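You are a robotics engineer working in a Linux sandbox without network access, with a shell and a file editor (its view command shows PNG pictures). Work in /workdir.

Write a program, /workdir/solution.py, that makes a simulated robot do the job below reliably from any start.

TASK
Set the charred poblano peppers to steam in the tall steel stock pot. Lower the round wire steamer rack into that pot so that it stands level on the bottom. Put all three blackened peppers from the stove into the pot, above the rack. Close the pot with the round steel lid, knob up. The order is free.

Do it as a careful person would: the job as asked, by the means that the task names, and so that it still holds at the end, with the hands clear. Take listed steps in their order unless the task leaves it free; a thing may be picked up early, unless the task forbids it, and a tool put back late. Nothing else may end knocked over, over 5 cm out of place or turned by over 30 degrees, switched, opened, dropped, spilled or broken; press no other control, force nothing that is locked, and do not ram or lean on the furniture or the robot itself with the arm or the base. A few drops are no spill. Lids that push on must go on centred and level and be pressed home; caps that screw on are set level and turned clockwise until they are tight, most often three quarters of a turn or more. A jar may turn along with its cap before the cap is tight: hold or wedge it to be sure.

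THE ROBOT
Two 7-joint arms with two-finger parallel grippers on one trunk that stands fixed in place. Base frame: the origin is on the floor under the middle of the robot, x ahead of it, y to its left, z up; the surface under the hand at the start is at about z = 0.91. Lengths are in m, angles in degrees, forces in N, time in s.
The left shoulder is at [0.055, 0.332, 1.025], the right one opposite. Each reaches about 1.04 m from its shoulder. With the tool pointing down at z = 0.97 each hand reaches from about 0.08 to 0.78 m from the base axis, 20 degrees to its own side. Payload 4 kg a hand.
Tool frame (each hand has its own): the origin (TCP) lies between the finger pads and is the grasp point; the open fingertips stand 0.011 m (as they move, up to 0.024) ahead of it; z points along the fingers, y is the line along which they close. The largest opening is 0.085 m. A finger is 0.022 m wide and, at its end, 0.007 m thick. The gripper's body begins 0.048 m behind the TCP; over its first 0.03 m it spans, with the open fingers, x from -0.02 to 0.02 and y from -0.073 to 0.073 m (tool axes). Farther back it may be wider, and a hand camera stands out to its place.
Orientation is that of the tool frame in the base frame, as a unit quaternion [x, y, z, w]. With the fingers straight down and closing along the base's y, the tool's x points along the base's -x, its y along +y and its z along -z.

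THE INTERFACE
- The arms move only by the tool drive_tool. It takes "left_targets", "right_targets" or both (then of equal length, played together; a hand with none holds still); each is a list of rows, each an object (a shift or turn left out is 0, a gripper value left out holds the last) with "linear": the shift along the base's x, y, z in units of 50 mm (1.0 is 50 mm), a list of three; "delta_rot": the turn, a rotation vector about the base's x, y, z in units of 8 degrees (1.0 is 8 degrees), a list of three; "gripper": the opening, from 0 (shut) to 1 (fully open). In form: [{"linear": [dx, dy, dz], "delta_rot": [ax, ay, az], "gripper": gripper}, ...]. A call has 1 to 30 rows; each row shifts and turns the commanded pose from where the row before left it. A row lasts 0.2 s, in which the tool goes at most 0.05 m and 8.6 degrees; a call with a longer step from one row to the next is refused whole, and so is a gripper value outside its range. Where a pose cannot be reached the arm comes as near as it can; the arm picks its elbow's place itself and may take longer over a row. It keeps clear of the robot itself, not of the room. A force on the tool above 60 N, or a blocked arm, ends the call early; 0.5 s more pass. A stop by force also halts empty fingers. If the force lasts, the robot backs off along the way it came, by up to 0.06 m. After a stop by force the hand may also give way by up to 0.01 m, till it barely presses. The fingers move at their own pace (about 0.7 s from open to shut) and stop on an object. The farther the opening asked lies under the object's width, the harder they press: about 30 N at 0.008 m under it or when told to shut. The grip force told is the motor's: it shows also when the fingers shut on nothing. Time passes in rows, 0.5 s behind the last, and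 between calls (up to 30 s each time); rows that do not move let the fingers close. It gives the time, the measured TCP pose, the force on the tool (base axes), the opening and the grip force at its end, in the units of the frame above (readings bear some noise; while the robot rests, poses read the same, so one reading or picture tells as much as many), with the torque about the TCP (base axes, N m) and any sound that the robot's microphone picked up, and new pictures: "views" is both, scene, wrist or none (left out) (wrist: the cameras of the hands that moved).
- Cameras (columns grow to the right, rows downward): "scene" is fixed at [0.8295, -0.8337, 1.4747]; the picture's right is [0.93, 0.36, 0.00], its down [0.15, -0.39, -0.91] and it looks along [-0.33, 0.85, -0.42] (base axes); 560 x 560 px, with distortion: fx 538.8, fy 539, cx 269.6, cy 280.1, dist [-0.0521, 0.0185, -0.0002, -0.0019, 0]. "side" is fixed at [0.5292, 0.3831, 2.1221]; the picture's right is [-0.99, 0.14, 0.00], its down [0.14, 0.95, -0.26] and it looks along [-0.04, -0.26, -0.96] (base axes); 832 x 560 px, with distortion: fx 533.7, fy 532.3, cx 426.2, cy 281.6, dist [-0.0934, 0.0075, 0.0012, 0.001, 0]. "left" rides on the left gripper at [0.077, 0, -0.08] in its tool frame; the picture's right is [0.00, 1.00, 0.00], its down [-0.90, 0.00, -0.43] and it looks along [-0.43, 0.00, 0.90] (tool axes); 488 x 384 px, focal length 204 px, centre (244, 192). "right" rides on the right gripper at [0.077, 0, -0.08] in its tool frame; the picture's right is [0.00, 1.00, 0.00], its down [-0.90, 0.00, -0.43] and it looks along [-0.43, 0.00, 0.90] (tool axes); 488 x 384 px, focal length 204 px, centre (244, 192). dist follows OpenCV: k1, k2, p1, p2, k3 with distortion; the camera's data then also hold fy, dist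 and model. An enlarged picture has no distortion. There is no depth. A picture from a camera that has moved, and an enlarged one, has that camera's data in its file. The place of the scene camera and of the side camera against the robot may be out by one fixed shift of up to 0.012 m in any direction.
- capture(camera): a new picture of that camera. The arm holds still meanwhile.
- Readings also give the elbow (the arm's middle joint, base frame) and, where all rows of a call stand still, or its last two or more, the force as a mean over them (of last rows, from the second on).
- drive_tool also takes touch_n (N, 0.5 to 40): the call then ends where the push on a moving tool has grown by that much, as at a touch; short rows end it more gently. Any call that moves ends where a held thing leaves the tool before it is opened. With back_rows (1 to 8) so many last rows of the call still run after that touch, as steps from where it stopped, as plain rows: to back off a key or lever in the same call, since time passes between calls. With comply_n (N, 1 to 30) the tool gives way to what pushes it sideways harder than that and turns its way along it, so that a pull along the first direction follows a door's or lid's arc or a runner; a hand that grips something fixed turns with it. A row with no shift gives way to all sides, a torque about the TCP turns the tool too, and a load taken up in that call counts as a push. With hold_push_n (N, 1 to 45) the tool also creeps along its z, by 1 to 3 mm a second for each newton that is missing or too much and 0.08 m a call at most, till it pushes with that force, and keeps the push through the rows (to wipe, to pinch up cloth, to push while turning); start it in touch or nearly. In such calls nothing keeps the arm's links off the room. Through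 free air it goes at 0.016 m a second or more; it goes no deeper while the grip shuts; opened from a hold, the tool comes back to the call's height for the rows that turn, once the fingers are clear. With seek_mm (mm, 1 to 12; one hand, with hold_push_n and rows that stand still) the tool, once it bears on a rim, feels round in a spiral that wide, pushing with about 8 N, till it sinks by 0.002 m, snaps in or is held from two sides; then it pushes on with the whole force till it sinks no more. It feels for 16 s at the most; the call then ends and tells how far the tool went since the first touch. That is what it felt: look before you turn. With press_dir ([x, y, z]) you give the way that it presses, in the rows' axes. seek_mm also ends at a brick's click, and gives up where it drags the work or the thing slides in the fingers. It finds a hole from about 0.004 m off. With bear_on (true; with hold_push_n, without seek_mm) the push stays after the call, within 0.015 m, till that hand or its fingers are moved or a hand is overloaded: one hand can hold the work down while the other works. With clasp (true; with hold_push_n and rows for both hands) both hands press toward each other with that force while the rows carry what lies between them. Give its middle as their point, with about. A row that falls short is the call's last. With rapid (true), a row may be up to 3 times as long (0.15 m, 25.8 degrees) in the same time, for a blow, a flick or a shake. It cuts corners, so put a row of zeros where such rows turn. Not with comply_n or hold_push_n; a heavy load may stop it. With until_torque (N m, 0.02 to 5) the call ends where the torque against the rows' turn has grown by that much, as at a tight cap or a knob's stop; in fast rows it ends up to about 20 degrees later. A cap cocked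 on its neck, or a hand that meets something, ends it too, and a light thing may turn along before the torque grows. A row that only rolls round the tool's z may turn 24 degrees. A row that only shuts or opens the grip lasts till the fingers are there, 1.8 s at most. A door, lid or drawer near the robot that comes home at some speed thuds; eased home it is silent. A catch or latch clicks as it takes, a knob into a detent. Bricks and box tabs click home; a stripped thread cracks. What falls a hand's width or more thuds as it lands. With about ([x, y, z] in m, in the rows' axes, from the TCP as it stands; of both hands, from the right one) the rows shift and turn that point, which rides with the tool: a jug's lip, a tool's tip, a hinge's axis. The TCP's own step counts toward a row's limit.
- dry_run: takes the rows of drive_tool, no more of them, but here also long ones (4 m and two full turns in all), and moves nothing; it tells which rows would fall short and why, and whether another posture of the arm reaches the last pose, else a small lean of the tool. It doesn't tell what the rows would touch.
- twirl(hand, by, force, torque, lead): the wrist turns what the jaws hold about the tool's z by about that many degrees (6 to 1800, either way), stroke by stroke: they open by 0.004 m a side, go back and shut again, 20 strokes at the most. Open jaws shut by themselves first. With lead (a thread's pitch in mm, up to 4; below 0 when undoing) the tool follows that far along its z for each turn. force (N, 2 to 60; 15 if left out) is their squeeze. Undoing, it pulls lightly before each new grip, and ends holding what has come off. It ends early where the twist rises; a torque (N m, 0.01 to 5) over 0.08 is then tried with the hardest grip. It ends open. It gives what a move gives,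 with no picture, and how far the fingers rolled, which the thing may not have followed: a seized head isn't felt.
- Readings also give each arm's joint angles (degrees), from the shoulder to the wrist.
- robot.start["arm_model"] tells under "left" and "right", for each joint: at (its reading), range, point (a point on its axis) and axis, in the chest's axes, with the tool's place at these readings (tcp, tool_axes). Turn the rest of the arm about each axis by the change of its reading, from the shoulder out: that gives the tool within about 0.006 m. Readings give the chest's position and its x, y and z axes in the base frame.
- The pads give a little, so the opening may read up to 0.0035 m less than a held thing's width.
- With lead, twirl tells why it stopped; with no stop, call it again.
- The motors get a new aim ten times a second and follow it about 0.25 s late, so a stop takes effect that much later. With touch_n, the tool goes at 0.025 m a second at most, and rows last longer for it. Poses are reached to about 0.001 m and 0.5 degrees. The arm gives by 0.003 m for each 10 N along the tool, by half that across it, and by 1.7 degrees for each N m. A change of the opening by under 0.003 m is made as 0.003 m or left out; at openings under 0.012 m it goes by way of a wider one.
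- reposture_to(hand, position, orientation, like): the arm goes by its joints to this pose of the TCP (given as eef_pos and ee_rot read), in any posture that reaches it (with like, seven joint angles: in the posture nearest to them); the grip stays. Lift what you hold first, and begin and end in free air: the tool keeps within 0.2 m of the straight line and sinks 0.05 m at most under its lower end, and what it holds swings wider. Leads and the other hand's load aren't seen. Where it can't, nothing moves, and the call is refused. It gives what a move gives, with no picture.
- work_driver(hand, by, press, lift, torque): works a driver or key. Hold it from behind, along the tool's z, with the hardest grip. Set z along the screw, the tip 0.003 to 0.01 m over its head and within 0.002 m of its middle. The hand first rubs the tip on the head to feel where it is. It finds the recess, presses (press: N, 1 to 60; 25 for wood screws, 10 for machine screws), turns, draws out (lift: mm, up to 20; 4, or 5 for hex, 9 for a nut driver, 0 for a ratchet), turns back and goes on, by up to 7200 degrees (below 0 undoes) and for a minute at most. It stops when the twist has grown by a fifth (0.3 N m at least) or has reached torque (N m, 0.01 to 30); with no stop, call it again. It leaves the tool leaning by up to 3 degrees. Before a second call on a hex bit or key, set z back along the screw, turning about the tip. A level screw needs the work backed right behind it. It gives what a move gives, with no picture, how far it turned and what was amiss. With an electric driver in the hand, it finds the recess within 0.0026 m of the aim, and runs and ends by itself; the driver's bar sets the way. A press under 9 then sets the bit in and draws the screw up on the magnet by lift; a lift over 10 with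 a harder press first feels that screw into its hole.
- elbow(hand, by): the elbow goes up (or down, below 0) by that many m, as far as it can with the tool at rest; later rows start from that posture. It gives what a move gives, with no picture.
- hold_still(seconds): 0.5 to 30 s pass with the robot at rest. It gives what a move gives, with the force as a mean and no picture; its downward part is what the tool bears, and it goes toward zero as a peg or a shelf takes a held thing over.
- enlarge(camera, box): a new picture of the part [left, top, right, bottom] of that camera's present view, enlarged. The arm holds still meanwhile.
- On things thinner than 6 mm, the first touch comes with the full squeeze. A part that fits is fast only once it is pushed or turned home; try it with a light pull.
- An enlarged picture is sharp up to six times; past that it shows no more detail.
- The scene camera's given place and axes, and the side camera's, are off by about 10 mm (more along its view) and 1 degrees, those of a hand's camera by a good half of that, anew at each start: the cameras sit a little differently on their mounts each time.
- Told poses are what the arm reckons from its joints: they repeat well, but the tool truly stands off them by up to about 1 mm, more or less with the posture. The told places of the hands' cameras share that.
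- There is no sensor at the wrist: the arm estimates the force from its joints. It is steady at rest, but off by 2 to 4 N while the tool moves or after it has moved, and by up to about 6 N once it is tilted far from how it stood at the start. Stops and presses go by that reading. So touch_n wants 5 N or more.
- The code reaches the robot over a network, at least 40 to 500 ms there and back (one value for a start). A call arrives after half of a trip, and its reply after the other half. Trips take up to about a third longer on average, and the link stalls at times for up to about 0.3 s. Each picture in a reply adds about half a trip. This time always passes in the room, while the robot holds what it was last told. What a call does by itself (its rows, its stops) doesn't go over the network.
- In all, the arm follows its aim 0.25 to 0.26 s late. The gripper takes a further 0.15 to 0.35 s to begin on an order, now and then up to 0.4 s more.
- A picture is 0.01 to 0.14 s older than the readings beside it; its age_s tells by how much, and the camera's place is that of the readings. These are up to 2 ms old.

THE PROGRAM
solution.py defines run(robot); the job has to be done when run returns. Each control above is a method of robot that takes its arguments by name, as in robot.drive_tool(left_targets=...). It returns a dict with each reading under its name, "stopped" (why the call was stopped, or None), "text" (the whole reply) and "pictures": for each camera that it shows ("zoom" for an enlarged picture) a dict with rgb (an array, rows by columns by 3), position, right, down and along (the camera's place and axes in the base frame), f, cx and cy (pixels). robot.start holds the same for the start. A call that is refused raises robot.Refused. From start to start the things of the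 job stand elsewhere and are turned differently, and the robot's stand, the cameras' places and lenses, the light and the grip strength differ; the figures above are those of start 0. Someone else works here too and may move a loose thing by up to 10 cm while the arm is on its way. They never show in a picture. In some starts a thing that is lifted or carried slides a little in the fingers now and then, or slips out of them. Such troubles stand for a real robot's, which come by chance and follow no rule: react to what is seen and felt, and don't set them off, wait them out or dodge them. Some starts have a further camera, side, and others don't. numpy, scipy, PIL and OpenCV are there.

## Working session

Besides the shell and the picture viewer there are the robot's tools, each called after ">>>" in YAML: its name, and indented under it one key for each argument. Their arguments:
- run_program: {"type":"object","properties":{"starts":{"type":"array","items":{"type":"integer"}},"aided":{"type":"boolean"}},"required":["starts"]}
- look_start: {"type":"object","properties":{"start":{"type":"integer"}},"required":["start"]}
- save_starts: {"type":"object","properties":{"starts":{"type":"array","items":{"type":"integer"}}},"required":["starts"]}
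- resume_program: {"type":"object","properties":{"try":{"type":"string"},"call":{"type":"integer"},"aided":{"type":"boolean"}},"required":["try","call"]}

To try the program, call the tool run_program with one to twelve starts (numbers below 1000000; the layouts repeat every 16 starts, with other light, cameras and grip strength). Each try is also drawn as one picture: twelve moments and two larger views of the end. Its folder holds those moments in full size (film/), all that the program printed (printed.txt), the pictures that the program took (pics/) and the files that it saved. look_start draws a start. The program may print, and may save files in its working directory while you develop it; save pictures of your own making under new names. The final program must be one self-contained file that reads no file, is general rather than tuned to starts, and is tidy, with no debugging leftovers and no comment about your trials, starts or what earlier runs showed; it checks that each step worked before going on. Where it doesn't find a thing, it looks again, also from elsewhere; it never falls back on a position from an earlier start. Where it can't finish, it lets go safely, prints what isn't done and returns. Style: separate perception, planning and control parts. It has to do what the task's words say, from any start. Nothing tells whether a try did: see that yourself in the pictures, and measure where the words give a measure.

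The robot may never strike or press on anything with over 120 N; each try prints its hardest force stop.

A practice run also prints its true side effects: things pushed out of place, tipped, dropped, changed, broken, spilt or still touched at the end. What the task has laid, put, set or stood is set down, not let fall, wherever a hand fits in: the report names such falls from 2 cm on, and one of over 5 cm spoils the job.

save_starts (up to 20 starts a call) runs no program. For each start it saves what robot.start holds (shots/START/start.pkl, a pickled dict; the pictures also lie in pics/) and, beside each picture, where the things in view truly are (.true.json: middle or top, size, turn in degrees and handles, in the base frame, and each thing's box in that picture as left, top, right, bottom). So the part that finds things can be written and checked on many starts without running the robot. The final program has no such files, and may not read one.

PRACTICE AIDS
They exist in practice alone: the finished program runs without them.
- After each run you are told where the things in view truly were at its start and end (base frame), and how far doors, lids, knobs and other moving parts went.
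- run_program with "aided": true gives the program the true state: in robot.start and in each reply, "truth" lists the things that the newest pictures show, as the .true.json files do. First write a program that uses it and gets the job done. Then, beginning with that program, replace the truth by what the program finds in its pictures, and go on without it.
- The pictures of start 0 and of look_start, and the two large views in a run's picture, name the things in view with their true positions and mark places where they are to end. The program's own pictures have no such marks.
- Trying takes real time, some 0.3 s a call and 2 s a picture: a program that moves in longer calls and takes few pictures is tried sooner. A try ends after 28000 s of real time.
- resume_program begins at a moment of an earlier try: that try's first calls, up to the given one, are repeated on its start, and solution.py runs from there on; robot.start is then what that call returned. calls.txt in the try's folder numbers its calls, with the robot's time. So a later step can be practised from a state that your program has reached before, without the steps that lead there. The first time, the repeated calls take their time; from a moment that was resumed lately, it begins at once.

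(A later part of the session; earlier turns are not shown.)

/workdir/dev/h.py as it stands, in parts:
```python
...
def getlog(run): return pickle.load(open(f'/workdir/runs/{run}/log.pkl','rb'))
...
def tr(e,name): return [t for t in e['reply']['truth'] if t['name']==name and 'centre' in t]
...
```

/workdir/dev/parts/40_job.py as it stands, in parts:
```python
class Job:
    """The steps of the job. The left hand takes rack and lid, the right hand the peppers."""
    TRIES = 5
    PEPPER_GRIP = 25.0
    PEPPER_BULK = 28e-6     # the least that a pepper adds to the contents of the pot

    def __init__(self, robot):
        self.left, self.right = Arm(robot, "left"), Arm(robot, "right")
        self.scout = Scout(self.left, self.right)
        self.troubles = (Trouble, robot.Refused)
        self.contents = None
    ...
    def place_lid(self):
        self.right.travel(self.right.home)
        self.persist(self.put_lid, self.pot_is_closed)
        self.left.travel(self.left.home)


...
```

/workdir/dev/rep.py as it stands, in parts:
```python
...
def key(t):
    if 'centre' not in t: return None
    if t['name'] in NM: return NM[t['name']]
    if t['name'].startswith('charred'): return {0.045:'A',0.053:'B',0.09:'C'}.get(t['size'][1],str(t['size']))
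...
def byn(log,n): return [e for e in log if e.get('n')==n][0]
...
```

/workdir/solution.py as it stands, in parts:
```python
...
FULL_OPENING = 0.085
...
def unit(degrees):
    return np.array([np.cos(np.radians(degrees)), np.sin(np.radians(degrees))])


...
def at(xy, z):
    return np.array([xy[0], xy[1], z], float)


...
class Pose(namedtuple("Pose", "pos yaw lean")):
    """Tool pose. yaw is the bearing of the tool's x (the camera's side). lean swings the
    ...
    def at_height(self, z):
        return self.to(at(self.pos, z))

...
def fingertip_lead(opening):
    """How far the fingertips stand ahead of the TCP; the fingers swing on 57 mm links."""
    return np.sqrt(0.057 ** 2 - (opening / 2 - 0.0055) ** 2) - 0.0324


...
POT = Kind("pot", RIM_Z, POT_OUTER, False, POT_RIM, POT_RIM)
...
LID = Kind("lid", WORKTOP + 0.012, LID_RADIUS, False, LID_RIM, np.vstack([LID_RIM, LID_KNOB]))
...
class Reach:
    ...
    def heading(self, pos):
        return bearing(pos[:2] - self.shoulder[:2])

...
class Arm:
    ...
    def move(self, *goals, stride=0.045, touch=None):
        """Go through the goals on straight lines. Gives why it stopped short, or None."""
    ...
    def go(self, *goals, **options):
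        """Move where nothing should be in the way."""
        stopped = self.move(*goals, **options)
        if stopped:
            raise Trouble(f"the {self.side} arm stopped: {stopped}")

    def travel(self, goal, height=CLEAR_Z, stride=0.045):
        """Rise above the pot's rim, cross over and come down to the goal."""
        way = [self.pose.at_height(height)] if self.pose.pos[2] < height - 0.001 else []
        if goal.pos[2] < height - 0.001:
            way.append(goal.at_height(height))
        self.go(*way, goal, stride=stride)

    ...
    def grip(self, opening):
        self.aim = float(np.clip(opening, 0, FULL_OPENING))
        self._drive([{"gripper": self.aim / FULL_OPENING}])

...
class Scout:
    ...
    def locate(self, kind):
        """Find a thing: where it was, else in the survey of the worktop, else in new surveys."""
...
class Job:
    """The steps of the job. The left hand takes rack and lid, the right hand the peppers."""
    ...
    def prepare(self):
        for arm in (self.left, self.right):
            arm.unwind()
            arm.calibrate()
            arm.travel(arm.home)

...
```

```bash
cd /workdir/dev; ls ../runs/018_start53 ../runs/018_start53/film; sed -n 305,320p ../runs/018_start53/calls.txt | cut -c1-300; python - <<'E'
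from rep import *
log=getlog('018_start53')
for n in (313,314,335,356,377): print(byn(log,n)['reply']['text'][:900]);print('--')
E
```

```text
../runs/018_start53:
calls.txt
film
film.png
log.pkl
pics
printed.txt
solution.py

../runs/018_start53/film:
00_0s.png
01_28s.png
02_69s.png
03_94s.png
04_123s.png
05_182s.png
06_228s.png
07_314s.png
08_393s.png
09_487s.png
10_676s.png
11_744s.png
305 562.4 s enlarge
306 566.9 s drive_tool
307 567.2 s enlarge
308 568.9 s drive_tool
309 570.4 s drive_tool
310 576.1 s drive_tool
311 576.4 s capture
312 580.2 s drive_tool
313 582.4 s drive_tool
314 584.8 s drive_tool
315 585.8 s drive_tool
316 586.8 s drive_tool
317 587.8 s drive_tool
318 589.2 s drive_tool
319 590.9 s drive_tool
320 592.7 s drive_tool
clock: 582.4
left_eef_pos: [0.5471, 0.4237, 0.9734]
left_ee_rot: [0.995, 0.093, 0.042, -0.004]
left_force: [0.4, -0.1, 0.6]
left_mean force: [0.27, 0.0, 0.76]
left_ft_torque: [-0.14, 0.16, -0.04]
left_gripper_width: 0.0409
left_grasp_force: 34.8
left_joint angles: [-11.3, 25.4, -0.4, 87.6, 0.1, 62.1, 0.2]
left_elbow: [0.2361, 0.371, 1.4052]
right_eef_pos: [0.4244, -0.4103, 1.1997]
right_ee_rot: [0.996, 0.001, 0.085, -0.002]
right_force: [-0.1, -0.4, 1.1]
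right_mean force: [-0.14, -0.41, 1.1]
right_ft_torque: [0.14, 0.11, 0.09]
right_gripper_width: 0.0851
right_grasp_force: 0.1
right_joint angles: [3.2, 1.5, 18.9, 77.7, -3.2, 91.6, 15.4]
right_elbow: [0.073, -0.3348, 1.445]
left joints allow a turn about the tool's z of: [230.0, -230.0]
chest position: [0.0001, -0.0001, 1.0248]
chest axes: [[1.0, 0.0, 0.0], [0.0, 1.0, 0.0], [0.0, 0.0, 1.0]]
--
clock: 584.8
left_eef_pos: [0.5468, 0.4236, 1.088]
left_ee_rot: [0.995, 0.092, 0.041, -0.005]
left_force: [0.3, -0.2, -1.3]
left_ft_torque: [0.04, 0.27, 0.03]
left_gripper_width: 0.0
left_grasp_force: 18.2
left_joint angles: [-11.0, 21.9, 0.0, 71.6, 0.1, 81.9, 0.3]
left_elbow: [0.2131, 0.3651, 1.4152]
right_eef_pos: [0.4244, -0.4102, 1.1997]
right_ee_rot: [0.996, 0.001, 0.085, -0.002]
right_force: [-0.9, -1.2, 2.0]
right_ft_torque: [0.28, 0.02, 0.12]
right_gripper_width: 0.0851
right_grasp_force: 0.0
right_joint angles: [3.2, 1.5, 18.9, 77.7, -3.2, 91.6, 15.4]
right_elbow: [0.073, -0.3348, 1.445]
left joints allow a turn about the tool's z of: [190.0, -190.0]
chest position: [0.0001, -0.0001, 1.0248]
chest axes: [[1.0, 0.0, 0.0], [0.0, 1.0, 0.0], [0.0, 0.0, 1.0]]
stopped in row 8 (left hand): the held thing left the tool; the commanded pose is now the measured one
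--
clock: 625.3
left_eef_pos: [0.5488, 0.423, 1.0309]
left_ee_rot: [0.995, 0.095, 0.038, -0.003]
left_force: [0.3, -0.6, -2.2]
left_ft_torque: [0.02, 0.19, -0.02]
left_gripper_width: 0.0
left_grasp_force: 15.5
left_joint angles: [-13.1, 23.7, -3.2, 79.5, 1.3, 72.6, -1.0]
left_elbow: [0.223, 0.3741, 1.41]
right_eef_pos: [0.4245, -0.4103, 1.1997]
right_ee_rot: [0.996, 0.001, 0.085, -0.002]
right_force: [-0.3, 0.8, 1.0]
right_ft_torque: [-0.03, 0.13, -0.02]
right_gripper_width: 0.0851
right_grasp_force: 0.0
right_joint angles: [3.2, 1.5, 18.8, 77.7, -3.2, 91.6, 15.4]
right_elbow: [0.073, -0.3348, 1.445]
left joints allow a turn about the tool's z of: [220.0, -220.0]
chest position: [0.0001, -0.0001, 1.0248]
chest axes: [[1.0, 0.0, 0.0], [0.0, 1.0, 0.0], [0.0, 0.0, 1.0]]
stopped in row 5 (left hand): the held thing left the tool; the commanded pose is now the measured one
--
clock: 665.2
left_eef_pos: [0.5473, 0.4237, 1.0351]
left_ee_rot: [0.995, 0.095, 0.039, -0.003]
left_force: [0.1, 1.3, -1.3]
left_ft_torque: [-0.24, 0.02, -0.06]
left_gripper_width: 0.0
left_grasp_force: 22.3
left_joint angles: [-14.6, 23.3, -5.2, 79.2, 2.1, 73.1, -1.5]
left_elbow: [0.219, 0.3769, 1.4109]
right_eef_pos: [0.4245, -0.4102, 1.1997]
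right_ee_rot: [0.996, 0.001, 0.085, -0.002]
right_force: [0.5, 0.3, 1.2]
right_ft_torque: [0.0, 0.27, -0.05]
right_gripper_width: 0.0851
right_grasp_force: 0.2
right_joint angles: [3.2, 1.5, 18.8, 77.7, -3.2, 91.6, 15.4]
right_elbow: [0.073, -0.3348, 1.445]
left joints allow a turn about the tool's z of: [220.0, -190.0]
chest position: [0.0002, -0.0001, 1.0248]
chest axes: [[1.0, 0.0, -0.0001], [0.0, 1.0, 0.0], [0.0001, 0.0, 1.0]]
stopped in row 6 (left hand): the held thing left the tool; the commanded pose is now the measured one
--
clock: 708.2
left_eef_pos: [0.5467, 0.4249, 1.2099]
left_ee_rot: [0.994, 0.096, 0.043, -0.003]
left_force: [1.0, -0.5, -5.0]
left_ft_torque: [-0.11, 0.3, -0.11]
left_gripper_width: 0.0405
left_grasp_force: 34.6
left_joint angles: [-14.4, 24.9, -6.7, 44.5, 2.9, 105.8, -1.5]
left_elbow: [0.2289, 0.379, 1.407]
right_eef_pos: [0.4245, -0.4103, 1.1997]
right_ee_rot: [0.996, 0.001, 0.085, -0.002]
right_force: [-0.8, 1.2, 0.9]
right_ft_torque: [-0.13, 0.08, -0.12]
right_gripper_width: 0.0851
right_grasp_force: 0.1
right_joint angles: [3.2, 1.5, 18.8, 77.7, -3.2, 91.6, 15.4]
right_elbow: [0.073, -0.3348, 1.445]
left joints allow a turn about the tool's z of: [190.0, -180.0]
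chest position: [0.0002, -0.0001, 1.0248]
chest axes: [[1.0, 0.0, -0.0001], [0.0, 1.0, 0.0], [0.0001, 0.0, 1.0]]
--
```

View /workdir/runs/018_start53/film.png

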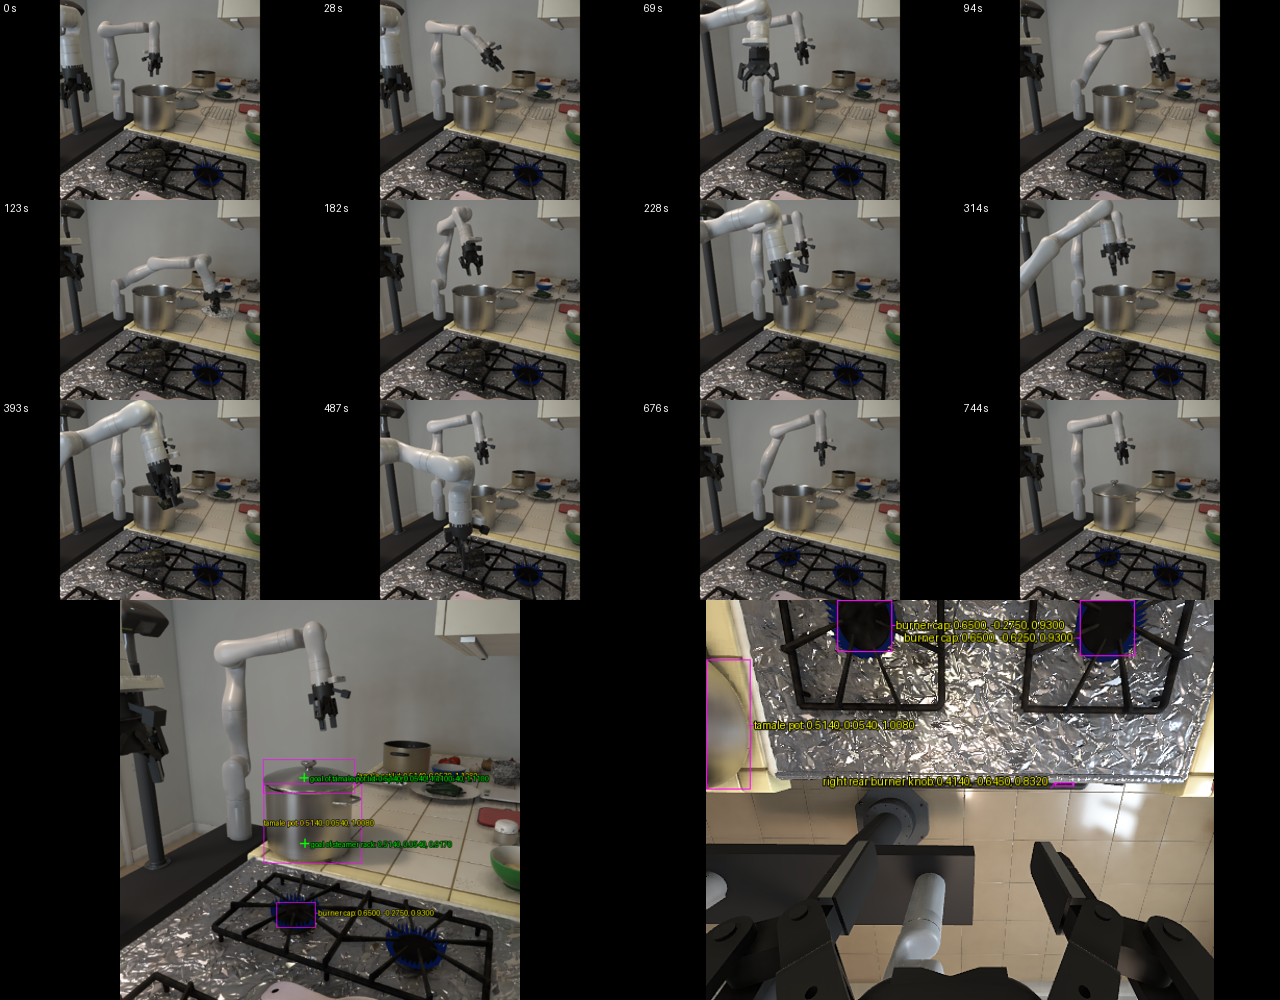

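```bash
cd /workdir/dev; cat h.py | head -60; python - <<'E'
from rep import *
log=getlog('018_start53')
ims=[]
for n in (311,380,381):
    p=byn(log,n)['pic'];im=cv2.imdecode(p['png'],1);print(n,im.shape)
    ims.append(cv2.resize(im,(int(im.shape[1]*480/im.shape[0]),480)))
f=cv2.imread('../runs/018_start53/film/11_744s.png');print(f.shape)
c=cv2.resize(f[200:290,215:320],None,fx=5.34,fy=5.34,interpolation=cv2.INTER_CUBIC)[:480,:,::-1]
top=np.hstack(ims[:2]);bot=np.hstack([ims[2],c]);W=max(top.shape[1],bot.shape[1])
pad=lambda a:np.pad(a,((0,0),(0,W-a.shape[1]),(0,0)))
cv2.imwrite('/workdir/dev/knob.png',(255*(np.vstack([pad(top),pad(bot)])/255)**0.7).astype(np.uint8)[...,::-1])
E
```

```text
import sys,glob,os,time
sys.path.insert(0,'/workdir/dev')
from util import *
for f in sorted(glob.glob('/workdir/dev/parts/*.py')): exec(compile(open(f).read(),f,'exec'))
def getlog(run): return pickle.load(open(f'/workdir/runs/{run}/log.pkl','rb'))
def pic(e):
    p=dict(e['pic']); p['rgb']=cv2.imdecode(p['png'],cv2.IMREAD_UNCHANGED); return p
def view(e,mount=np.zeros(6)): return View(pic(e),e['width'][e['kw']['camera']],mount)
def shots(log,tag=None,cam=None): return [e for e in log if 'pic' in e and (tag is None or e['tag']==tag) and (cam is None or e['kw'].get('camera')==cam)]
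def tr(e,name): return [t for t in e['reply']['truth'] if t['name']==name and 'centre' in t]
def gam(a,g=0.7): return (255*(np.clip(a,0,255)/255)**g).astype(np.uint8)
def col(h,lo=0.895,hi=1.02): return cv2.applyColorMap(np.clip((h-lo)/(hi-lo)*255,0,255).astype(np.uint8),cv2.COLORMAP_TURBO)[...,::-1].copy()
def up(a): return np.ascontiguousarray(a[::-1,::-1])
def drawgrasps(r,peps,gs,k=3):
    im=cv2.resize(up(gam(r.rgb,0.5)),None,fx=k,fy=k);n=len(r.height)
    hm=cv2.resize(up(col(r.height)),None,fx=k,fy=k,interpolation=cv2.INTER_NEAREST)
    px=lambda xy:((n-0.5-r.index(xy))[...,::-1]*k).astype(np.int32)
    for I in (im,hm):
        for p in peps:
            cs,_=cv2.findContours(cv2.resize(up(p.mask.astype(np.uint8)),None,fx=k,fy=k,interpolation=cv2.INTER_NEAREST),cv2.RETR_EXTERNAL,cv2.CHAIN_APPROX_NONE)
            cv2.drawContours(I,cs,-1,(255,255,255),1);cv2.circle(I,tuple(px(p.centre).tolist()),3,(255,255,255),-1)
        for g in gs:
            for s in(-1,1):
                q=np.array([g.pose.pos[:2]+a*unit(g.pose.yaw)+s*b*unit(g.pose.yaw+90) for a,b in((-.011,g.opening/2),(.011,g.opening/2),(.011,g.opening/2+.013),(-.011,g.opening/2+.013))])
                cv2.polylines(I,[px(q)],True,(255,0,255),1)
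    return im,hm
311 (384, 488, 3)
380 (384, 488, 3)
381 (384, 488, 3)
(400, 640, 3)
```

View /workdir/dev/knob.png

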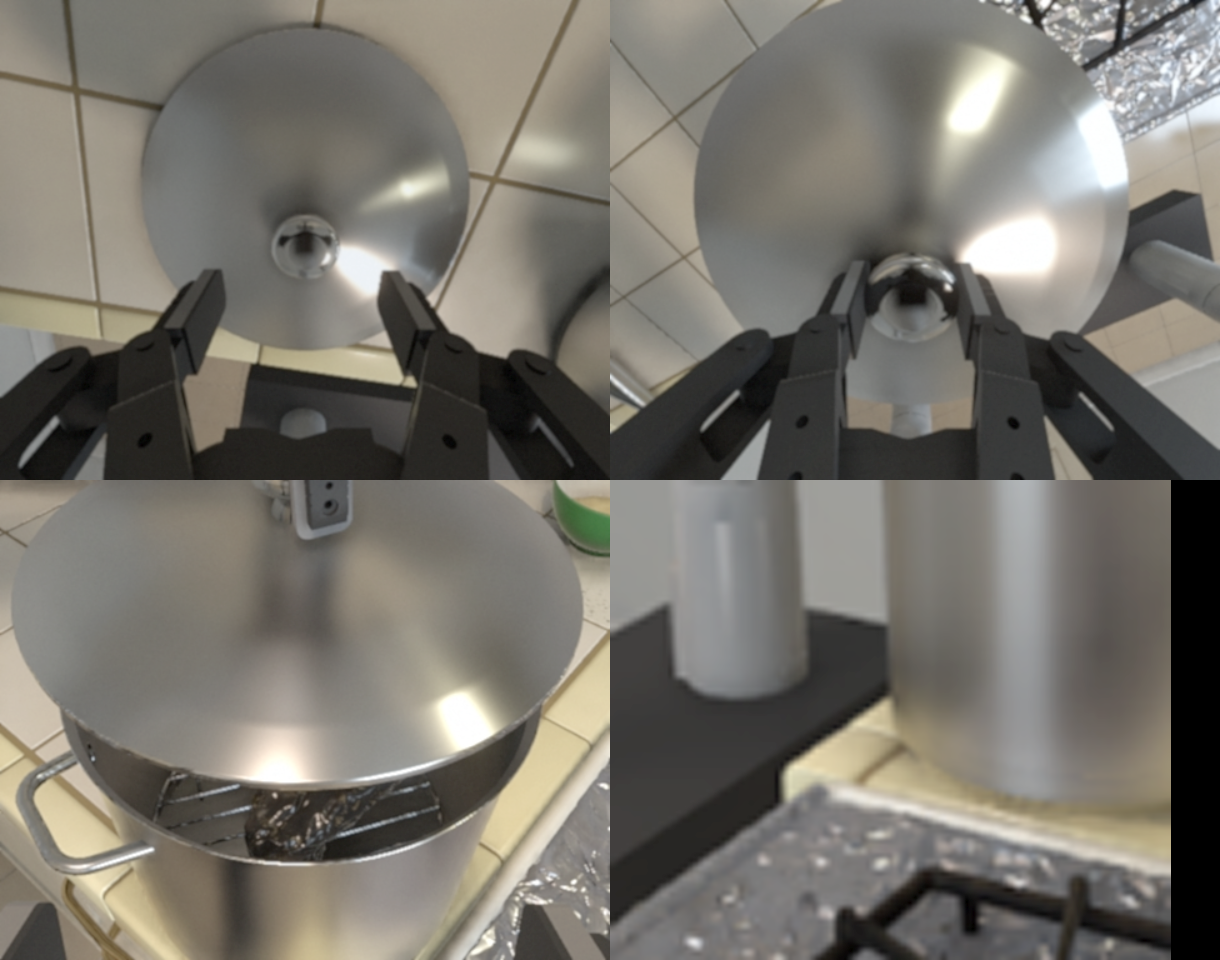

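```bash
cd /workdir/dev; cat > t25.py <<'E'
from rep import *
for pre in sys.argv[1:]:
  for d in sorted(glob.glob('../runs/'+pre+'*')):
    run=d.split('/')[-1];log=getlog(run);out=[];base=None;last=None
    for e in log:
        if 'reply' not in e: continue
        r=e['reply'];T={key(t):t for t in r.get('truth') or [] if key(t)}
        if 'lid' not in T or 'left_eef_pos' not in r: continue
        held=r['left_grasp_force']>10 and 0.03<r['left_gripper_width']<0.05 and np.linalg.norm(np.array(T['lid']['centre'])-r['left_eef_pos'])<0.07
        if not held: base=None;continue
        R=Rotation.from_quat(r['left_ee_rot']).as_matrix();loc=(np.array(T['lid']['centre'])-r['left_eef_pos'])@R*1000
        if base is None or np.linalg.norm(loc-last)>2.5: out.append('%d:%s w%.1f F%.0f'%(e['n'],loc.round(0).astype(int),r['left_gripper_width']*1000,r['left_grasp_force']));base=loc;last=loc
    print(run,' | '.join(out)[:200])
E
python t25.py 014 016 017 018; python - <<'E'
from rep import *
log=getlog('018_start53');print(tr(byn(log,311),'tamale pot lid'))
E
```

```text
014_start17 308:[ 0 -1 31] w40.8 F33
014_start20 325:[-5  1 31] w40.3 F34
014_start23 310:[-5  1 30] w40.7 F39
014_start24 289:[-7  1 32] w40.5 F28
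014_start25 303:[-9 -2 30] w40.8 F31
014_start26 305:[-7 -1 31] w40.5 F24 | 306:[-7 -1 34] w40.5 F25 | 308:[-9 -2 41] w40.5 F25
014_start27 296:[ 0  0 30] w40.5 F27
014_start28 311:[-17   0  27] w40.9 F34
016_start29 302:[-3  0 31] w40.3 F39 | 303:[-5 -2 38] w40.3 F39
016_start30 324:[-4  0 30] w40.8 F32
016_start31 301:[-4  0 31] w40.3 F33 | 302:[-5 -2 38] w40.3 F33
016_start32 292:[-3  0 31] w41.0 F23
016_start33 312:[-2  0 31] w40.8 F42
016_start34 291:[ 0 -1 31] w40.4 F29
016_start35 297:[-7  0 31] w40.8 F34
016_start36 344:[-1  1 32] w40.9 F43
016_start37 
016_start38 294:[-11   0  30] w40.3 F37 | 295:[-13   0  34] w40.3 F38
016_start39 297:[-3  0 29] w40.9 F24
016_start40 313:[-11   0  32] w40.8 F34
017_start37 312:[ 2  0 31] w40.8 F24 | 313:[ 1  1 37] w40.8 F24 | 315:[ 2  1 42] w40.8 F24
017_start41 366:[-7 -1 32] w40.9 F42
017_start42 299:[-7  0 31] w40.3 F25
017_start43 296:[-2  0 31] w40.5 F22
017_start44 323:[-16   0  27] w40.7 F38
017_start46 307:[-3  0 31] w40.3 F36 | 310:[-4  2 38] w40.3 F36
017_start49 459:[-3  0 31] w40.8 F38
017_start56 297:[-7  0 32] w40.3 F30 | 298:[-8 -1 34] w40.3 F30
018_start36 298:[-1  0 31] w40.9 F42
018_start45 286:[-3  1 31] w40.3 F29
018_start47 302:[-5  0 31] w40.3 F32
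018_start48 322:[ 0  0 31] w40.9 F26 | 323:[ 0  0 36] w40.9 F26 | 328:[ 0  1 40] w40.9 F25
018_start49 313:[-2  0 31] w40.8 F38
018_start50 306:[-2  0 30] w40.3 F34
018_start51 312:[-7  0 31] w41.0 F43
018_start52 304:[-5  1 31] w40.8 F26 | 305:[-6  1 36] w40.8 F26
018_start53 313:[-3  0 31] w40.9 F35 | 334:[-4  0 30] w40.5 F34 | 355:[-3  1 31] w40.5 F34 | 376:[-3  0 31] w40.5 F35
018_start54 337:[-8  0 30] w40.9 F24
[{'name': 'tamale pot lid', 'centre': [0.547, 0.422, 0.942], 'size': [0.245, 0.245, 0.06], 'yaw': 176.0, 'tilt': 0, 'foot_top_z': [0.912, 0.972], 'handles': [[0.547, 0.422, 0.966]]}]
```

```bash
cd /workdir/dev; cat > dome.py <<'E'

def run(robot):
    job=Job(robot);sc=job.scout;arm=job.left
    job.prepare();sc.locate(POT);lid=sc.locate(LID)
    h=arm.reach.heading(lid.pos)
    for k,z in enumerate((1.0,)):
        aim=Pose(at(lid.pos[:2]-0.2*unit(h),1.03),h,(70,0))
    arm.grip(0)
    for r,a in ((0.031,90),(0.031,-90),(0.06,90),(0.09,90)):
        p=Pose(at(lid.pos[:2]+r*unit(h+a),1.01),h)
        arm.travel(p)
        s=arm.move(p.at_height(0.94),stride=0.0015,touch=5)
        print(r,a,arm.pose.pos.round(4),'tip',round(arm.pose.pos[2]-fingertip_lead(0),4),bool(s),arm.reply['left_force'])
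        arm.go(arm.pose.at_height(1.02))
    arm.grip(FULL_OPENING);arm.travel(arm.home)
    c=robot.start['pictures']['scene']
    d=lid.pos+[0,0,0.02]-c['position'];u=c['cx']+c['f']*(d@c['right'])/(d@c['along']);v=c['cy']+c['f']*(d@c['down'])/(d@c['along'])
    robot.enlarge(camera='scene',box=[int(u-55),int(v-45),int(u+55),int(v+45)])
E
cat parts/*.py dome.py rec.py > ../solution.py
```

```text
(no output)
```

>>> run_program:
  starts: [53]
  aided: true

```text
start 53: the program ran to its end; ended at 147 s after 60 calls; force stops 0; side effects: none; picture: runs/019_start53/film.png
truly, at the start (base frame, m): steamer rack middle [0.83, 0.27, 0.931], turned -90.0 degrees; tamale pot top [0.514, 0.054, 0.917], turned -14.0 degrees; charred poblano pepper middle [0.651, -0.247, 0.968], turned 70.0 degrees; tamale pot middle [0.514, 0.054, 1.008], turned -14.0 degrees; charred poblano pepper middle [0.713, -0.215, 0.964], turned 73.0 degrees; charred poblano pepper middle [0.685, -0.334, 0.972], turned -144.0 degrees; tamale pot lid middle [0.547, 0.422, 0.942], turned 176.0 degrees; left rear burner knob middle [0.414, -0.255, 0.832], turned to 128.0 degrees (shut 0.0, open 170.0); oven dial middle [0.414, -0.45, 0.832], turned to 0.0 degrees (shut 0.0, open 270.0); burner cap middle [0.65, -0.275, 0.93], turned -90.0 degrees; left front burner knob middle [0.414, -0.145, 0.832], turned to 128.0 degrees (shut 0.0, open 170.0); right rear burner knob middle [0.414, -0.645, 0.832], turned to 128.0 degrees (shut 0.0, open 170.0); burner grate middle [0.765, -0.275, 0.93], turned -90.0 degrees; burner cap middle [0.65, -0.625, 0.93], turned -90.0 degrees
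truly, at the end (base frame, m): steamer rack middle [0.83, 0.27, 0.931], turned -90.0 degrees; tamale pot top [0.514, 0.054, 0.917], turned -14.0 degrees; charred poblano pepper middle [0.651, -0.247, 0.968], turned 70.0 degrees; tamale pot middle [0.514, 0.054, 1.008], turned -14.0 degrees; charred poblano pepper middle [0.713, -0.215, 0.964], turned 73.0 degrees; charred poblano pepper middle [0.685, -0.334, 0.972], turned -144.0 degrees; tamale pot lid middle [0.547, 0.422, 0.942], turned 176.0 degrees; oven dial middle [0.414, -0.45, 0.832], turned to 0.0 degrees (shut 0.0, open 270.0); burner cap middle [0.65, -0.275, 0.93], turned -90.0 degrees; left rear burner knob middle [0.414, -0.255, 0.832], turned to 128.0 degrees (shut 0.0, open 170.0); burner cap middle [0.65, -0.625, 0.93], turned -90.0 degrees; right rear burner knob middle [0.414, -0.645, 0.832], turned to 128.0 degrees (shut 0.0, open 170.0); burner grate middle [0.765, -0.275, 0.93], turned -90.0 degrees
truly, parts that move: left rear burner knob turns from 0 (shut) to 170 (open) degrees: 128 at the start, 128 to 128 on the way, 128 at the end; oven dial turns from 0 (shut) to 270 (open) degrees: 0 at the start, 0 to 0 on the way, 0 at the end; left front burner knob turns from 0 (shut) to 170 (open) degrees: 128 at the start, 128 to 128 on the way, 128 at the end; right rear burner knob turns from 0 (shut) to 170 (open) degrees: 128 at the start, 128 to 128 on the way, 128 at the end; top drawer slides from 0 (shut) to 475 (open) mm: 0 at the start, 0 to 0 on the way, 0 at the end; dial turns from 0 (shut) to 355 (open) degrees: 0 at the start, 0 to 0 on the way, 0 at the end
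0.031 90 [0.5417 0.454  0.9707] tip 0.9464 True [2.2, 0.3, -0.2]
0.031 -90 [0.5535 0.3924 0.9857] tip 0.9614 True [0.9, -1.9, -1.0]
0.06 90 [0.536  0.4829 0.9632] tip 0.9389 True [-0.2, 0.3, 0.3]
0.09 90 [0.5304 0.5114 0.9553] tip 0.931 True [1.2, -0.5, -0.9]
```

```bash
cd /workdir/dev; sed -i 's/    TRIES = 5/    TRIES = 8/' parts/40_job.py; cat > lidtest.py <<'E'

def run(robot):
    job=Job(robot);sc=job.scout
    job.prepare();sc.locate(POT)
    ang=(robot.start['left_joint angles'][0]*977)%360
    job.lid_aim[:2]=0.011*unit(ang);print('offset',job.lid_aim)
    job.place_lid();print('aim',job.lid_aim)
E
cat parts/*.py lidtest.py rec.py > ../solution.py
```

```text
(no output)
```

>>> run_program:
  starts: [53,54,48]
  aided: true

```text
start 53: the program ran to its end; ended at 519 s after 226 calls; force stops 0; side effects: none; picture: runs/020_start53/film.png
truly, at the start (base frame, m): steamer rack middle [0.83, 0.27, 0.931], turned -90.0 degrees; tamale pot top [0.514, 0.054, 0.917], turned -14.0 degrees; charred poblano pepper middle [0.651, -0.247, 0.968], turned 70.0 degrees; tamale pot middle [0.514, 0.054, 1.008], turned -14.0 degrees; charred poblano pepper middle [0.713, -0.215, 0.964], turned 73.0 degrees; charred poblano pepper middle [0.685, -0.334, 0.972], turned -144.0 degrees; tamale pot lid middle [0.547, 0.422, 0.942], turned 176.0 degrees; left rear burner knob middle [0.414, -0.255, 0.832], turned to 128.0 degrees (shut 0.0, open 170.0); oven dial middle [0.414, -0.45, 0.832], turned to 0.0 degrees (shut 0.0, open 270.0); burner cap middle [0.65, -0.275, 0.93], turned -90.0 degrees; left front burner knob middle [0.414, -0.145, 0.832], turned to 128.0 degrees (shut 0.0, open 170.0); right rear burner knob middle [0.414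, -0.645, 0.832], turned to 128.0 degrees (shut 0.0, open 170.0); burner grate middle [0.765, -0.275, 0.93], turned -90.0 degrees; burner cap middle [0.65, -0.625, 0.93], turned -90.0 degrees
truly, at the end (base frame, m): steamer rack middle [0.83, 0.27, 0.931], turned -90.0 degrees; tamale pot top [0.514, 0.054, 0.917], turned -14.0 degrees; charred poblano pepper middle [0.651, -0.247, 0.968], turned 70.0 degrees; tamale pot middle [0.514, 0.054, 1.008], turned -14.0 degrees; charred poblano pepper middle [0.713, -0.215, 0.964], turned 73.0 degrees; charred poblano pepper middle [0.685, -0.334, 0.972], turned -144.0 degrees; tamale pot lid middle [0.517, 0.055, 1.128], turned 148.0 degrees; oven dial middle [0.414, -0.45, 0.832], turned to 0.0 degrees (shut 0.0, open 270.0); burner cap middle [0.65, -0.275, 0.93], turned -90.0 degrees; left rear burner knob middle [0.414, -0.255, 0.832], turned to 128.0 degrees (shut 0.0, open 170.0); burner cap middle [0.65, -0.625, 0.93], turned -90.0 degrees; right rear burner knob middle [0.414, -0.645, 0.832], turned to 128.0 degrees (shut 0.0, open 170.0)
truly, parts that move: left rear burner knob turns from 0 (shut) to 170 (open) degrees: 128 at the start, 128 to 128 on the way, 128 at the end; oven dial turns from 0 (shut) to 270 (open) degrees: 0 at the start, 0 to 0 on the way, 0 at the end; left front burner knob turns from 0 (shut) to 170 (open) degrees: 128 at the start, 128 to 128 on the way, 128 at the end; right rear burner knob turns from 0 (shut) to 170 (open) degrees: 128 at the start, 128 to 128 on the way, 128 at the end; top drawer slides from 0 (shut) to 475 (open) mm: 0 at the start, 0 to 0 on the way, 0 at the end; dial turns from 0 (shut) to 355 (open) degrees: 0 at the start, 0 to 0 on the way, 0 at the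 end
offset [0.0052 0.0097 0.    ]
Looking again, as the left arm stopped: stopped in row 7 (left hand): the held thing left the tool; the commanded pose is now the measured one.
Looking again, as the thing to take has moved.
aim [0.0011 0.004  0.    ]

start 54: the program ran to its end; ended at 356 s after 167 calls; force stops 0; side effects: none; picture: runs/020_start54/film.png
truly, at the start (base frame, m): steamer rack middle [0.747, 0.311, 0.931], turned 169.0 degrees; tamale pot top [0.586, -0.034, 0.917], turned -153.0 degrees; charred poblano pepper middle [0.601, -0.347, 0.968], turned 70.0 degrees; tamale pot middle [0.586, -0.034, 1.008], turned -153.0 degrees; charred poblano pepper middle [0.663, -0.315, 0.964], turned 73.0 degrees; charred poblano pepper middle [0.635, -0.434, 0.972], turned -144.0 degrees; tamale pot lid middle [0.439, 0.296, 0.942], turned 5.0 degrees; left rear burner knob middle [0.364, -0.355, 0.832], turned to 128.0 degrees (shut 0.0, open 170.0); burner cap middle [0.6, -0.375, 0.93], turned -90.0 degrees; left front burner knob middle [0.364, -0.245, 0.832], turned to 128.0 degrees (shut 0.0, open 170.0); oven dial middle [0.364, -0.55, 0.832], turned to 0.0 degrees (shut 0.0, open 270.0); burner grate middle [0.715, -0.375, 0.93], turned -90.0 degrees; tongs middle [0.457, 0.672, 0.927], turned 0.0 degrees
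truly, at the end (base frame, m): steamer rack middle [0.747, 0.311, 0.931], turned 169.0 degrees; tamale pot top [0.586, -0.034, 0.917], turned -153.0 degrees; charred poblano pepper middle [0.601, -0.347, 0.968], turned 70.0 degrees; tamale pot middle [0.586, -0.034, 1.008], turned -153.0 degrees; charred poblano pepper middle [0.663, -0.315, 0.964], turned 73.0 degrees; charred poblano pepper middle [0.635, -0.434, 0.972], turned -144.0 degrees; tamale pot lid middle [0.584, -0.035, 1.126], turned -27.0 degrees; burner cap middle [0.6, -0.375, 0.93], turned -90.0 degrees; tongs middle [0.457, 0.672, 0.927], turned 0.0 degrees; burner grate middle [0.715, -0.375, 0.93], turned -90.0 degrees; oven dial middle [0.364, -0.55, 0.832], turned to 0.0 degrees (shut 0.0, open 270.0); left front burner knob middle [0.364, -0.245, 0.832], turned to 128.0 degrees (shut 0.0, open 170.0); burner cap middle [0.6, -0.725, 0.93], turned -90.0 degrees
truly, parts that move: left rear burner knob turns from 0 (shut) to 170 (open) degrees: 128 at the start, 128 to 128 on the way, 128 at the end; left front burner knob turns from 0 (shut) to 170 (open) degrees: 128 at the start, 128 to 128 on the way, 128 at the end; oven dial turns from 0 (shut) to 270 (open) degrees: 0 at the start, 0 to 0 on the way, 0 at the end; dial turns from 0 (shut) to 355 (open) degrees: 0 at the start, 0 to 0 on the way, 0 at the end
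offset [-0.0106 -0.0029  0.    ]
Looking again, as the thing to take has moved.
aim [-0.0056 -0.0023  0.    ]

start 48: the program ran to its end; ended at 532 s after 260 calls; force stops 0; side effects: none; picture: runs/020_start48/film.png
truly, at the start (base frame, m): steamer rack middle [0.73, 0.27, 0.931], turned -90.0 degrees; tamale pot top [0.5, 0.07, 0.917], turned 0.0 degrees; charred poblano pepper middle [0.551, -0.247, 0.968], turned 70.0 degrees; tamale pot middle [0.5, 0.07, 1.008], turned 0.0 degrees; charred poblano pepper middle [0.613, -0.215, 0.964], turned 73.0 degrees; charred poblano pepper middle [0.585, -0.334, 0.972], turned -144.0 degrees; tamale pot lid middle [0.449, 0.434, 0.942], turned 178.0 degrees; burner cap middle [0.55, -0.275, 0.93], turned -90.0 degrees; left rear burner knob middle [0.314, -0.255, 0.832], turned to 128.0 degrees (shut 0.0, open 170.0); oven dial middle [0.314, -0.45, 0.832], turned to 0.0 degrees (shut 0.0, open 270.0); burner grate middle [0.665, -0.275, 0.93], turned -90.0 degrees; left front burner knob middle [0.314, -0.145, 0.832], turned to 128.0 degrees (shut 0.0, open 170.0); burner cap middle [0.55, -0.625, 0.93], turned -90.0 degrees; top drawer middle [0.528, 0.165, 0.78], slid to 0.0 (shut 0.0, open 0.475); spoon rest middle [0.703, -0.458, 0.924], turned -1.0 degrees; right rear burner knob middle [0.314, -0.645, 0.832], turned to 128.0 degrees (shut 0.0, open 170.0)
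truly, at the end (base frame, m): steamer rack middle [0.73, 0.27, 0.931], turned -90.0 degrees; tamale pot top [0.5, 0.07, 0.917], turned 0.0 degrees; charred poblano pepper middle [0.551, -0.247, 0.968], turned 70.0 degrees; tamale pot middle [0.5, 0.07, 1.008], turned 0.0 degrees; charred poblano pepper middle [0.613, -0.215, 0.964], turned 73.0 degrees; charred poblano pepper middle [0.585, -0.334, 0.972], turned -144.0 degrees; tamale pot lid middle [0.501, 0.068, 1.126], turned 146.0 degrees; burner cap middle [0.55, -0.275, 0.93], turned -90.0 degrees; burner cap middle [0.55, -0.625, 0.93], turned -90.0 degrees; burner grate middle [0.665, -0.275, 0.93], turned -90.0 degrees; oven dial middle [0.314, -0.45, 0.832], turned to 0.0 degrees (shut 0.0, open 270.0); left rear burner knob middle [0.314, -0.255, 0.832], turned to 128.0 degrees (shut 0.0, open 170.0); burner grate middle [0.665, -0.625, 0.93], turned -90.0 degrees; spoon rest middle [0.703, -0.458, 0.924], turned -1.0 degrees; right rear burner knob middle [0.314, -0.645, 0.832], turned to 128.0 degrees (shut 0.0, open 170.0)
truly, parts that move: left rear burner knob turns from 0 (shut) to 170 (open) degrees: 128 at the start, 128 to 128 on the way, 128 at the end; oven dial turns from 0 (shut) to 270 (open) degrees: 0 at the start, 0 to 0 on the way, 0 at the end; left front burner knob turns from 0 (shut) to 170 (open) degrees: 128 at the start, 128 to 128 on the way, 128 at the end; top drawer slides from 0 (shut) to 475 (open) mm: 0 at the start, 0 to 0 on the way, 0 at the end; right rear burner knob turns from 0 (shut) to 170 (open) degrees: 128 at the start, 128 to 128 on the way, 128 at the end; dial turns from 0 (shut) to 355 (open) degrees: 0 at the start, 0 to 0 on the way, 0 at the end
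offset [-0.0106 -0.0029  0.    ]
Looking again, as the thing to take has moved.
Looking again, as the fingers met something.
aim [-0.0012 -0.0009  0.    ]
```

```bash
cd /workdir/dev; python rep.py 020_start53:40 | grep -v "inspect\|hover\|grasp cost\|watcher\|width" | cut -c1-200; python rep.py 020_start48:40 | grep "lid on pot\|TROUBLE\|gap\|STOP \['reach" | cut -c1-220
```

```text
== 020_start53
   52   truth lid [0.546 0.424 1.176] yaw 178.0 tilt 0
   54   truth lid [0.518 0.065 1.167] yaw 139.0 tilt 2
   55 in hand S([0.5163 0.0676 1.1473] tilt 2.2 yaw -42 sc 0.66) S([0.5187 0.0638 1.161 ] tilt 0.0 yaw -42 sc 0.56)
   57   truth lid [0.523 0.06  1.167] yaw 139.0 tilt 1
   58   truth lid [0.521 0.061 1.143] yaw 138.0 tilt 2
   59 STOP ['lower', 'put_lid'] stopped in row 8 (left hand): the force on the tool changed by as much [0.5227 0.0602 1.1747] [ 0.1 -0.3 -4. ]
   59   truth lid [0.521 0.061 1.133] yaw 138.0 tilt 1
   59 gap 0.0102
   60   truth lid [0.521 0.06  1.13 ] yaw 139.0 tilt 4
   65 lid on pot S([0.5217 0.0617 1.1098] tilt 3.0 yaw -0 sc 0.68) 0.5111 S([0.5134 0.0541 1.102 ] tilt 0.0 yaw 0 sc 0.80)
   72   truth lid [0.521 0.061 1.181] yaw 139.0 tilt 3
   73   truth lid [0.522 0.06  1.171] yaw 139.0 tilt 3
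   74   truth lid [0.548 0.425 1.17 ] yaw 180.0 tilt 3
   75   truth lid [0.548 0.424 1.022] yaw 180.0 tilt 3
   76   truth lid [0.549 0.424 0.958] yaw 180.0 tilt 3
   77 STOP ['lower', 'let_go'] stopped in row 10 (left hand): the force on the tool changed by as muc [0.5485 0.4233 0.9768] [ 1.4 -0.4 -3.6]
   77   truth lid [0.549 0.424 0.946] yaw 180.0 tilt 2
   78   truth lid [0.549 0.424 0.942] yaw 180.0 tilt 0
   93   truth lid [0.549 0.426 1.178] yaw 180.0 tilt 0
   95   truth lid [0.517 0.062 1.179] yaw 138.0 tilt 0
   96 in hand S([0.5136 0.0646 1.1586] tilt 2.6 yaw -42 sc 0.56) S([0.5172 0.0623 1.161 ] tilt 0.0 yaw -42 sc 0.59)
   98   truth lid [0.522 0.059 1.179] yaw 138.0 tilt 1
   99   truth lid [0.521 0.06  1.142] yaw 138.0 tilt 3
   100 STOP ['lower', 'put_lid'] stopped in row 7 (left hand): the force on the tool changed by as much [0.5218 0.0588 1.1641] [ 1.3 -0.5 -5.2]
   100   truth lid [0.522 0.059 1.134] yaw 138.0 tilt 1
   100 gap 0.0109
   101   truth lid [0.522 0.059 1.129] yaw 138.0 tilt 4
   106 lid on pot S([0.5221 0.0605 1.1091] tilt 3.7 yaw -0 sc 0.70) 0.4554 S([0.5138 0.0543 1.102 ] tilt 0.0 yaw 0 sc 0.80)
   113   truth lid [0.522 0.059 1.18 ] yaw 138.0 tilt 4
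   114   truth lid [0.522 0.059 1.171] yaw 138.0 tilt 4
   115   truth lid [0.551 0.426 1.171] yaw 179.0 tilt 1
   116   truth lid [0.551 0.426 1.023] yaw 179.0 tilt 1
   117   truth lid [0.551 0.426 0.96 ] yaw 179.0 tilt 1
   118 STOP ['lower', 'let_go'] stopped in row 13 (left hand): the force on the tool changed by as muc [0.5498 0.4252 0.9717] [ 0.7 -0.8 -2.4]
   118   truth lid [0.552 0.425 0.942] yaw 179.0 tilt 0
   134   truth lid [0.552 0.427 1.178] yaw 179.0 tilt 0
   136   truth lid [0.514 0.061 1.175] yaw 138.0 tilt 1
   137 in hand S([0.5136 0.0605 1.155 ] tilt 1.5 yaw -42 sc 0.59) S([0.515 0.061 1.161] tilt 0.0 yaw -42 sc 0.58)
   140   truth lid [0.515 0.062 1.142] yaw 138.0 tilt 1
   141 STOP ['lower', 'put_lid'] stopped in row 8 (left hand): the force on the tool changed by as much [0.5152 0.0612 1.1678] [ 1.9  0.9 -4.1]
   141   truth lid [0.515 0.062 1.133] yaw 138.0 tilt 1
   141 gap 0.0107
   142   truth lid [0.515 0.061 1.13 ] yaw 138.0 tilt 3
   147 lid on pot S([0.5144 0.0629 1.1097] tilt 2.1 yaw 0 sc 0.68) 0.5065 S([0.5136 0.0545 1.102 ] tilt 0.0 yaw 0 sc 0.80)
   154   truth lid [0.515 0.062 1.179] yaw 138.0 tilt 3
   155   truth lid [0.515 0.063 1.17 ] yaw 138.0 tilt 3
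   156   truth lid [0.553 0.427 1.17 ] yaw 179.0 tilt 1
   157   truth lid [0.552 0.426 1.023] yaw 179.0 tilt 1
   158   truth lid [0.552 0.428 0.957] yaw 180.0 tilt 5
   159 STOP ['lower', 'let_go'] stopped in row 7 (left hand): the force on the tool changed by as much [0.5528 0.4263 0.9815] [ 1.5 -0.3 -3.8]
   159   truth lid [0.553 0.428 0.95 ] yaw 180.0 tilt 4
   160   truth lid [0.553 0.426 0.942] yaw -180.0 tilt 0
   175 STOP ['go', 'take_round'] stopped in row 7 (left hand): the held thing left the tool; the comman [0.5516 0.4275 1.0596] [ 1.  -0.4 -1.7]
   175   truth lid [0.551 0.43  0.942] yaw -177.0 tilt 0
   175 TROUBLE the left arm stopped: stopped in row 7 (left hand): the held thing left the tool; the commanded pose is now the measured one
   185 lid on pot S([0.5219 0.0514 1.0862] tilt 7.1 yaw -0 sc 0.68) 0.0845 S([0.5137 0.0543 1.102 ] tilt 0.0 yaw 0 sc 0.80)
   192   truth lid [0.537 0.364 0.942] yaw -177.0 tilt 0
   193 TROUBLE the thing to take has moved
   201 lid on pot S([0.5222 0.052  1.0858] tilt 7.1 yaw 0 sc 0.67) 0.0722 S([0.5138 0.0542 1.102 ] tilt 0.0 yaw 0 sc 0.80)
   212   truth lid [0.538 0.366 1.178] yaw -177.0 tilt 0
   214   truth lid [0.515 0.058 1.178] yaw 148.0 tilt 0
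   215 in hand S([0.5118 0.0596 1.1583] tilt 2.4 yaw -35 sc 0.58) S([0.5149 0.0584 1.161 ] tilt 0.0 yaw -35 sc 0.59)
   217   truth lid [0.52  0.055 1.178] yaw 148.0 tilt 1
   218   truth lid [0.519 0.056 1.142] yaw 148.0 tilt 2
   219 STOP ['lower', 'put_lid'] stopped in row 10 (left hand): the force on the tool changed by as muc [0.518  0.0548 1.1596] [-2.  -0.4 -2.6]
   219   truth lid [0.517 0.055 1.129] yaw 148.0 tilt 0
   219 gap 0.0061
   225 lid on pot S([0.5172 0.0557 1.1078] tilt 0.7 yaw -0 sc 0.57) 0.4997 S([0.5137 0.0544 1.102 ] tilt 0.0 yaw 0 sc 0.80)
   59 gap 0.0103
   65 lid on pot S([0.488  0.066  1.1095] tilt 4.9 yaw -0 sc 0.68) 0.5290 S([0.5005 0.0693 1.102 ] tilt 0.0 yaw 0 sc 0.79)
   100 gap 0.0087
   106 lid on pot S([0.4945 0.0656 1.1097] tilt 2.9 yaw -0 sc 0.59) 0.5279 S([0.5006 0.0694 1.102 ] tilt 0.0 yaw 0 sc 0.79)
   130 TROUBLE the thing to take has moved
   138 lid on pot S([0.4985 0.0693 1.0849] tilt 1.6 yaw -0 sc 0.64) -0.0903 S([0.5006 0.0695 1.102 ] tilt 0.0 yaw 0 sc 0.79)
   156 gap 0.0077
   162 lid on pot S([0.4945 0.0703 1.1091] tilt 2.3 yaw 0 sc 0.60) 0.5744 S([0.5005 0.0693 1.102 ] tilt 0.0 yaw 0 sc 0.81)
   167 STOP ['reach_for', 'take_round'] stopped in row 10 (left hand): the force on the tool changed by as muc [0.494  0.0706 1.1711] [0.7 1.  0.8]
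   167 TROUBLE the fingers met something
   177 lid on pot S([0.4947 0.0704 1.1093] tilt 2.4 yaw 0 sc 0.58) 0.5554 S([0.5005 0.0693 1.102 ] tilt 0.0 yaw 0 sc 0.81)
   212 gap 0.0078
   218 lid on pot S([0.496  0.0687 1.1089] tilt 1.9 yaw 0 sc 0.58) 0.5509 S([0.5004 0.0696 1.102 ] tilt 0.0 yaw 0 sc 0.79)
   253 gap 0.0071
   259 lid on pot S([0.5014 0.0683 1.1056] tilt 0.6 yaw -0 sc 0.55) 0.5536 S([0.5003 0.0694 1.102 ] tilt 0.0 yaw 0 sc 0.80)
```

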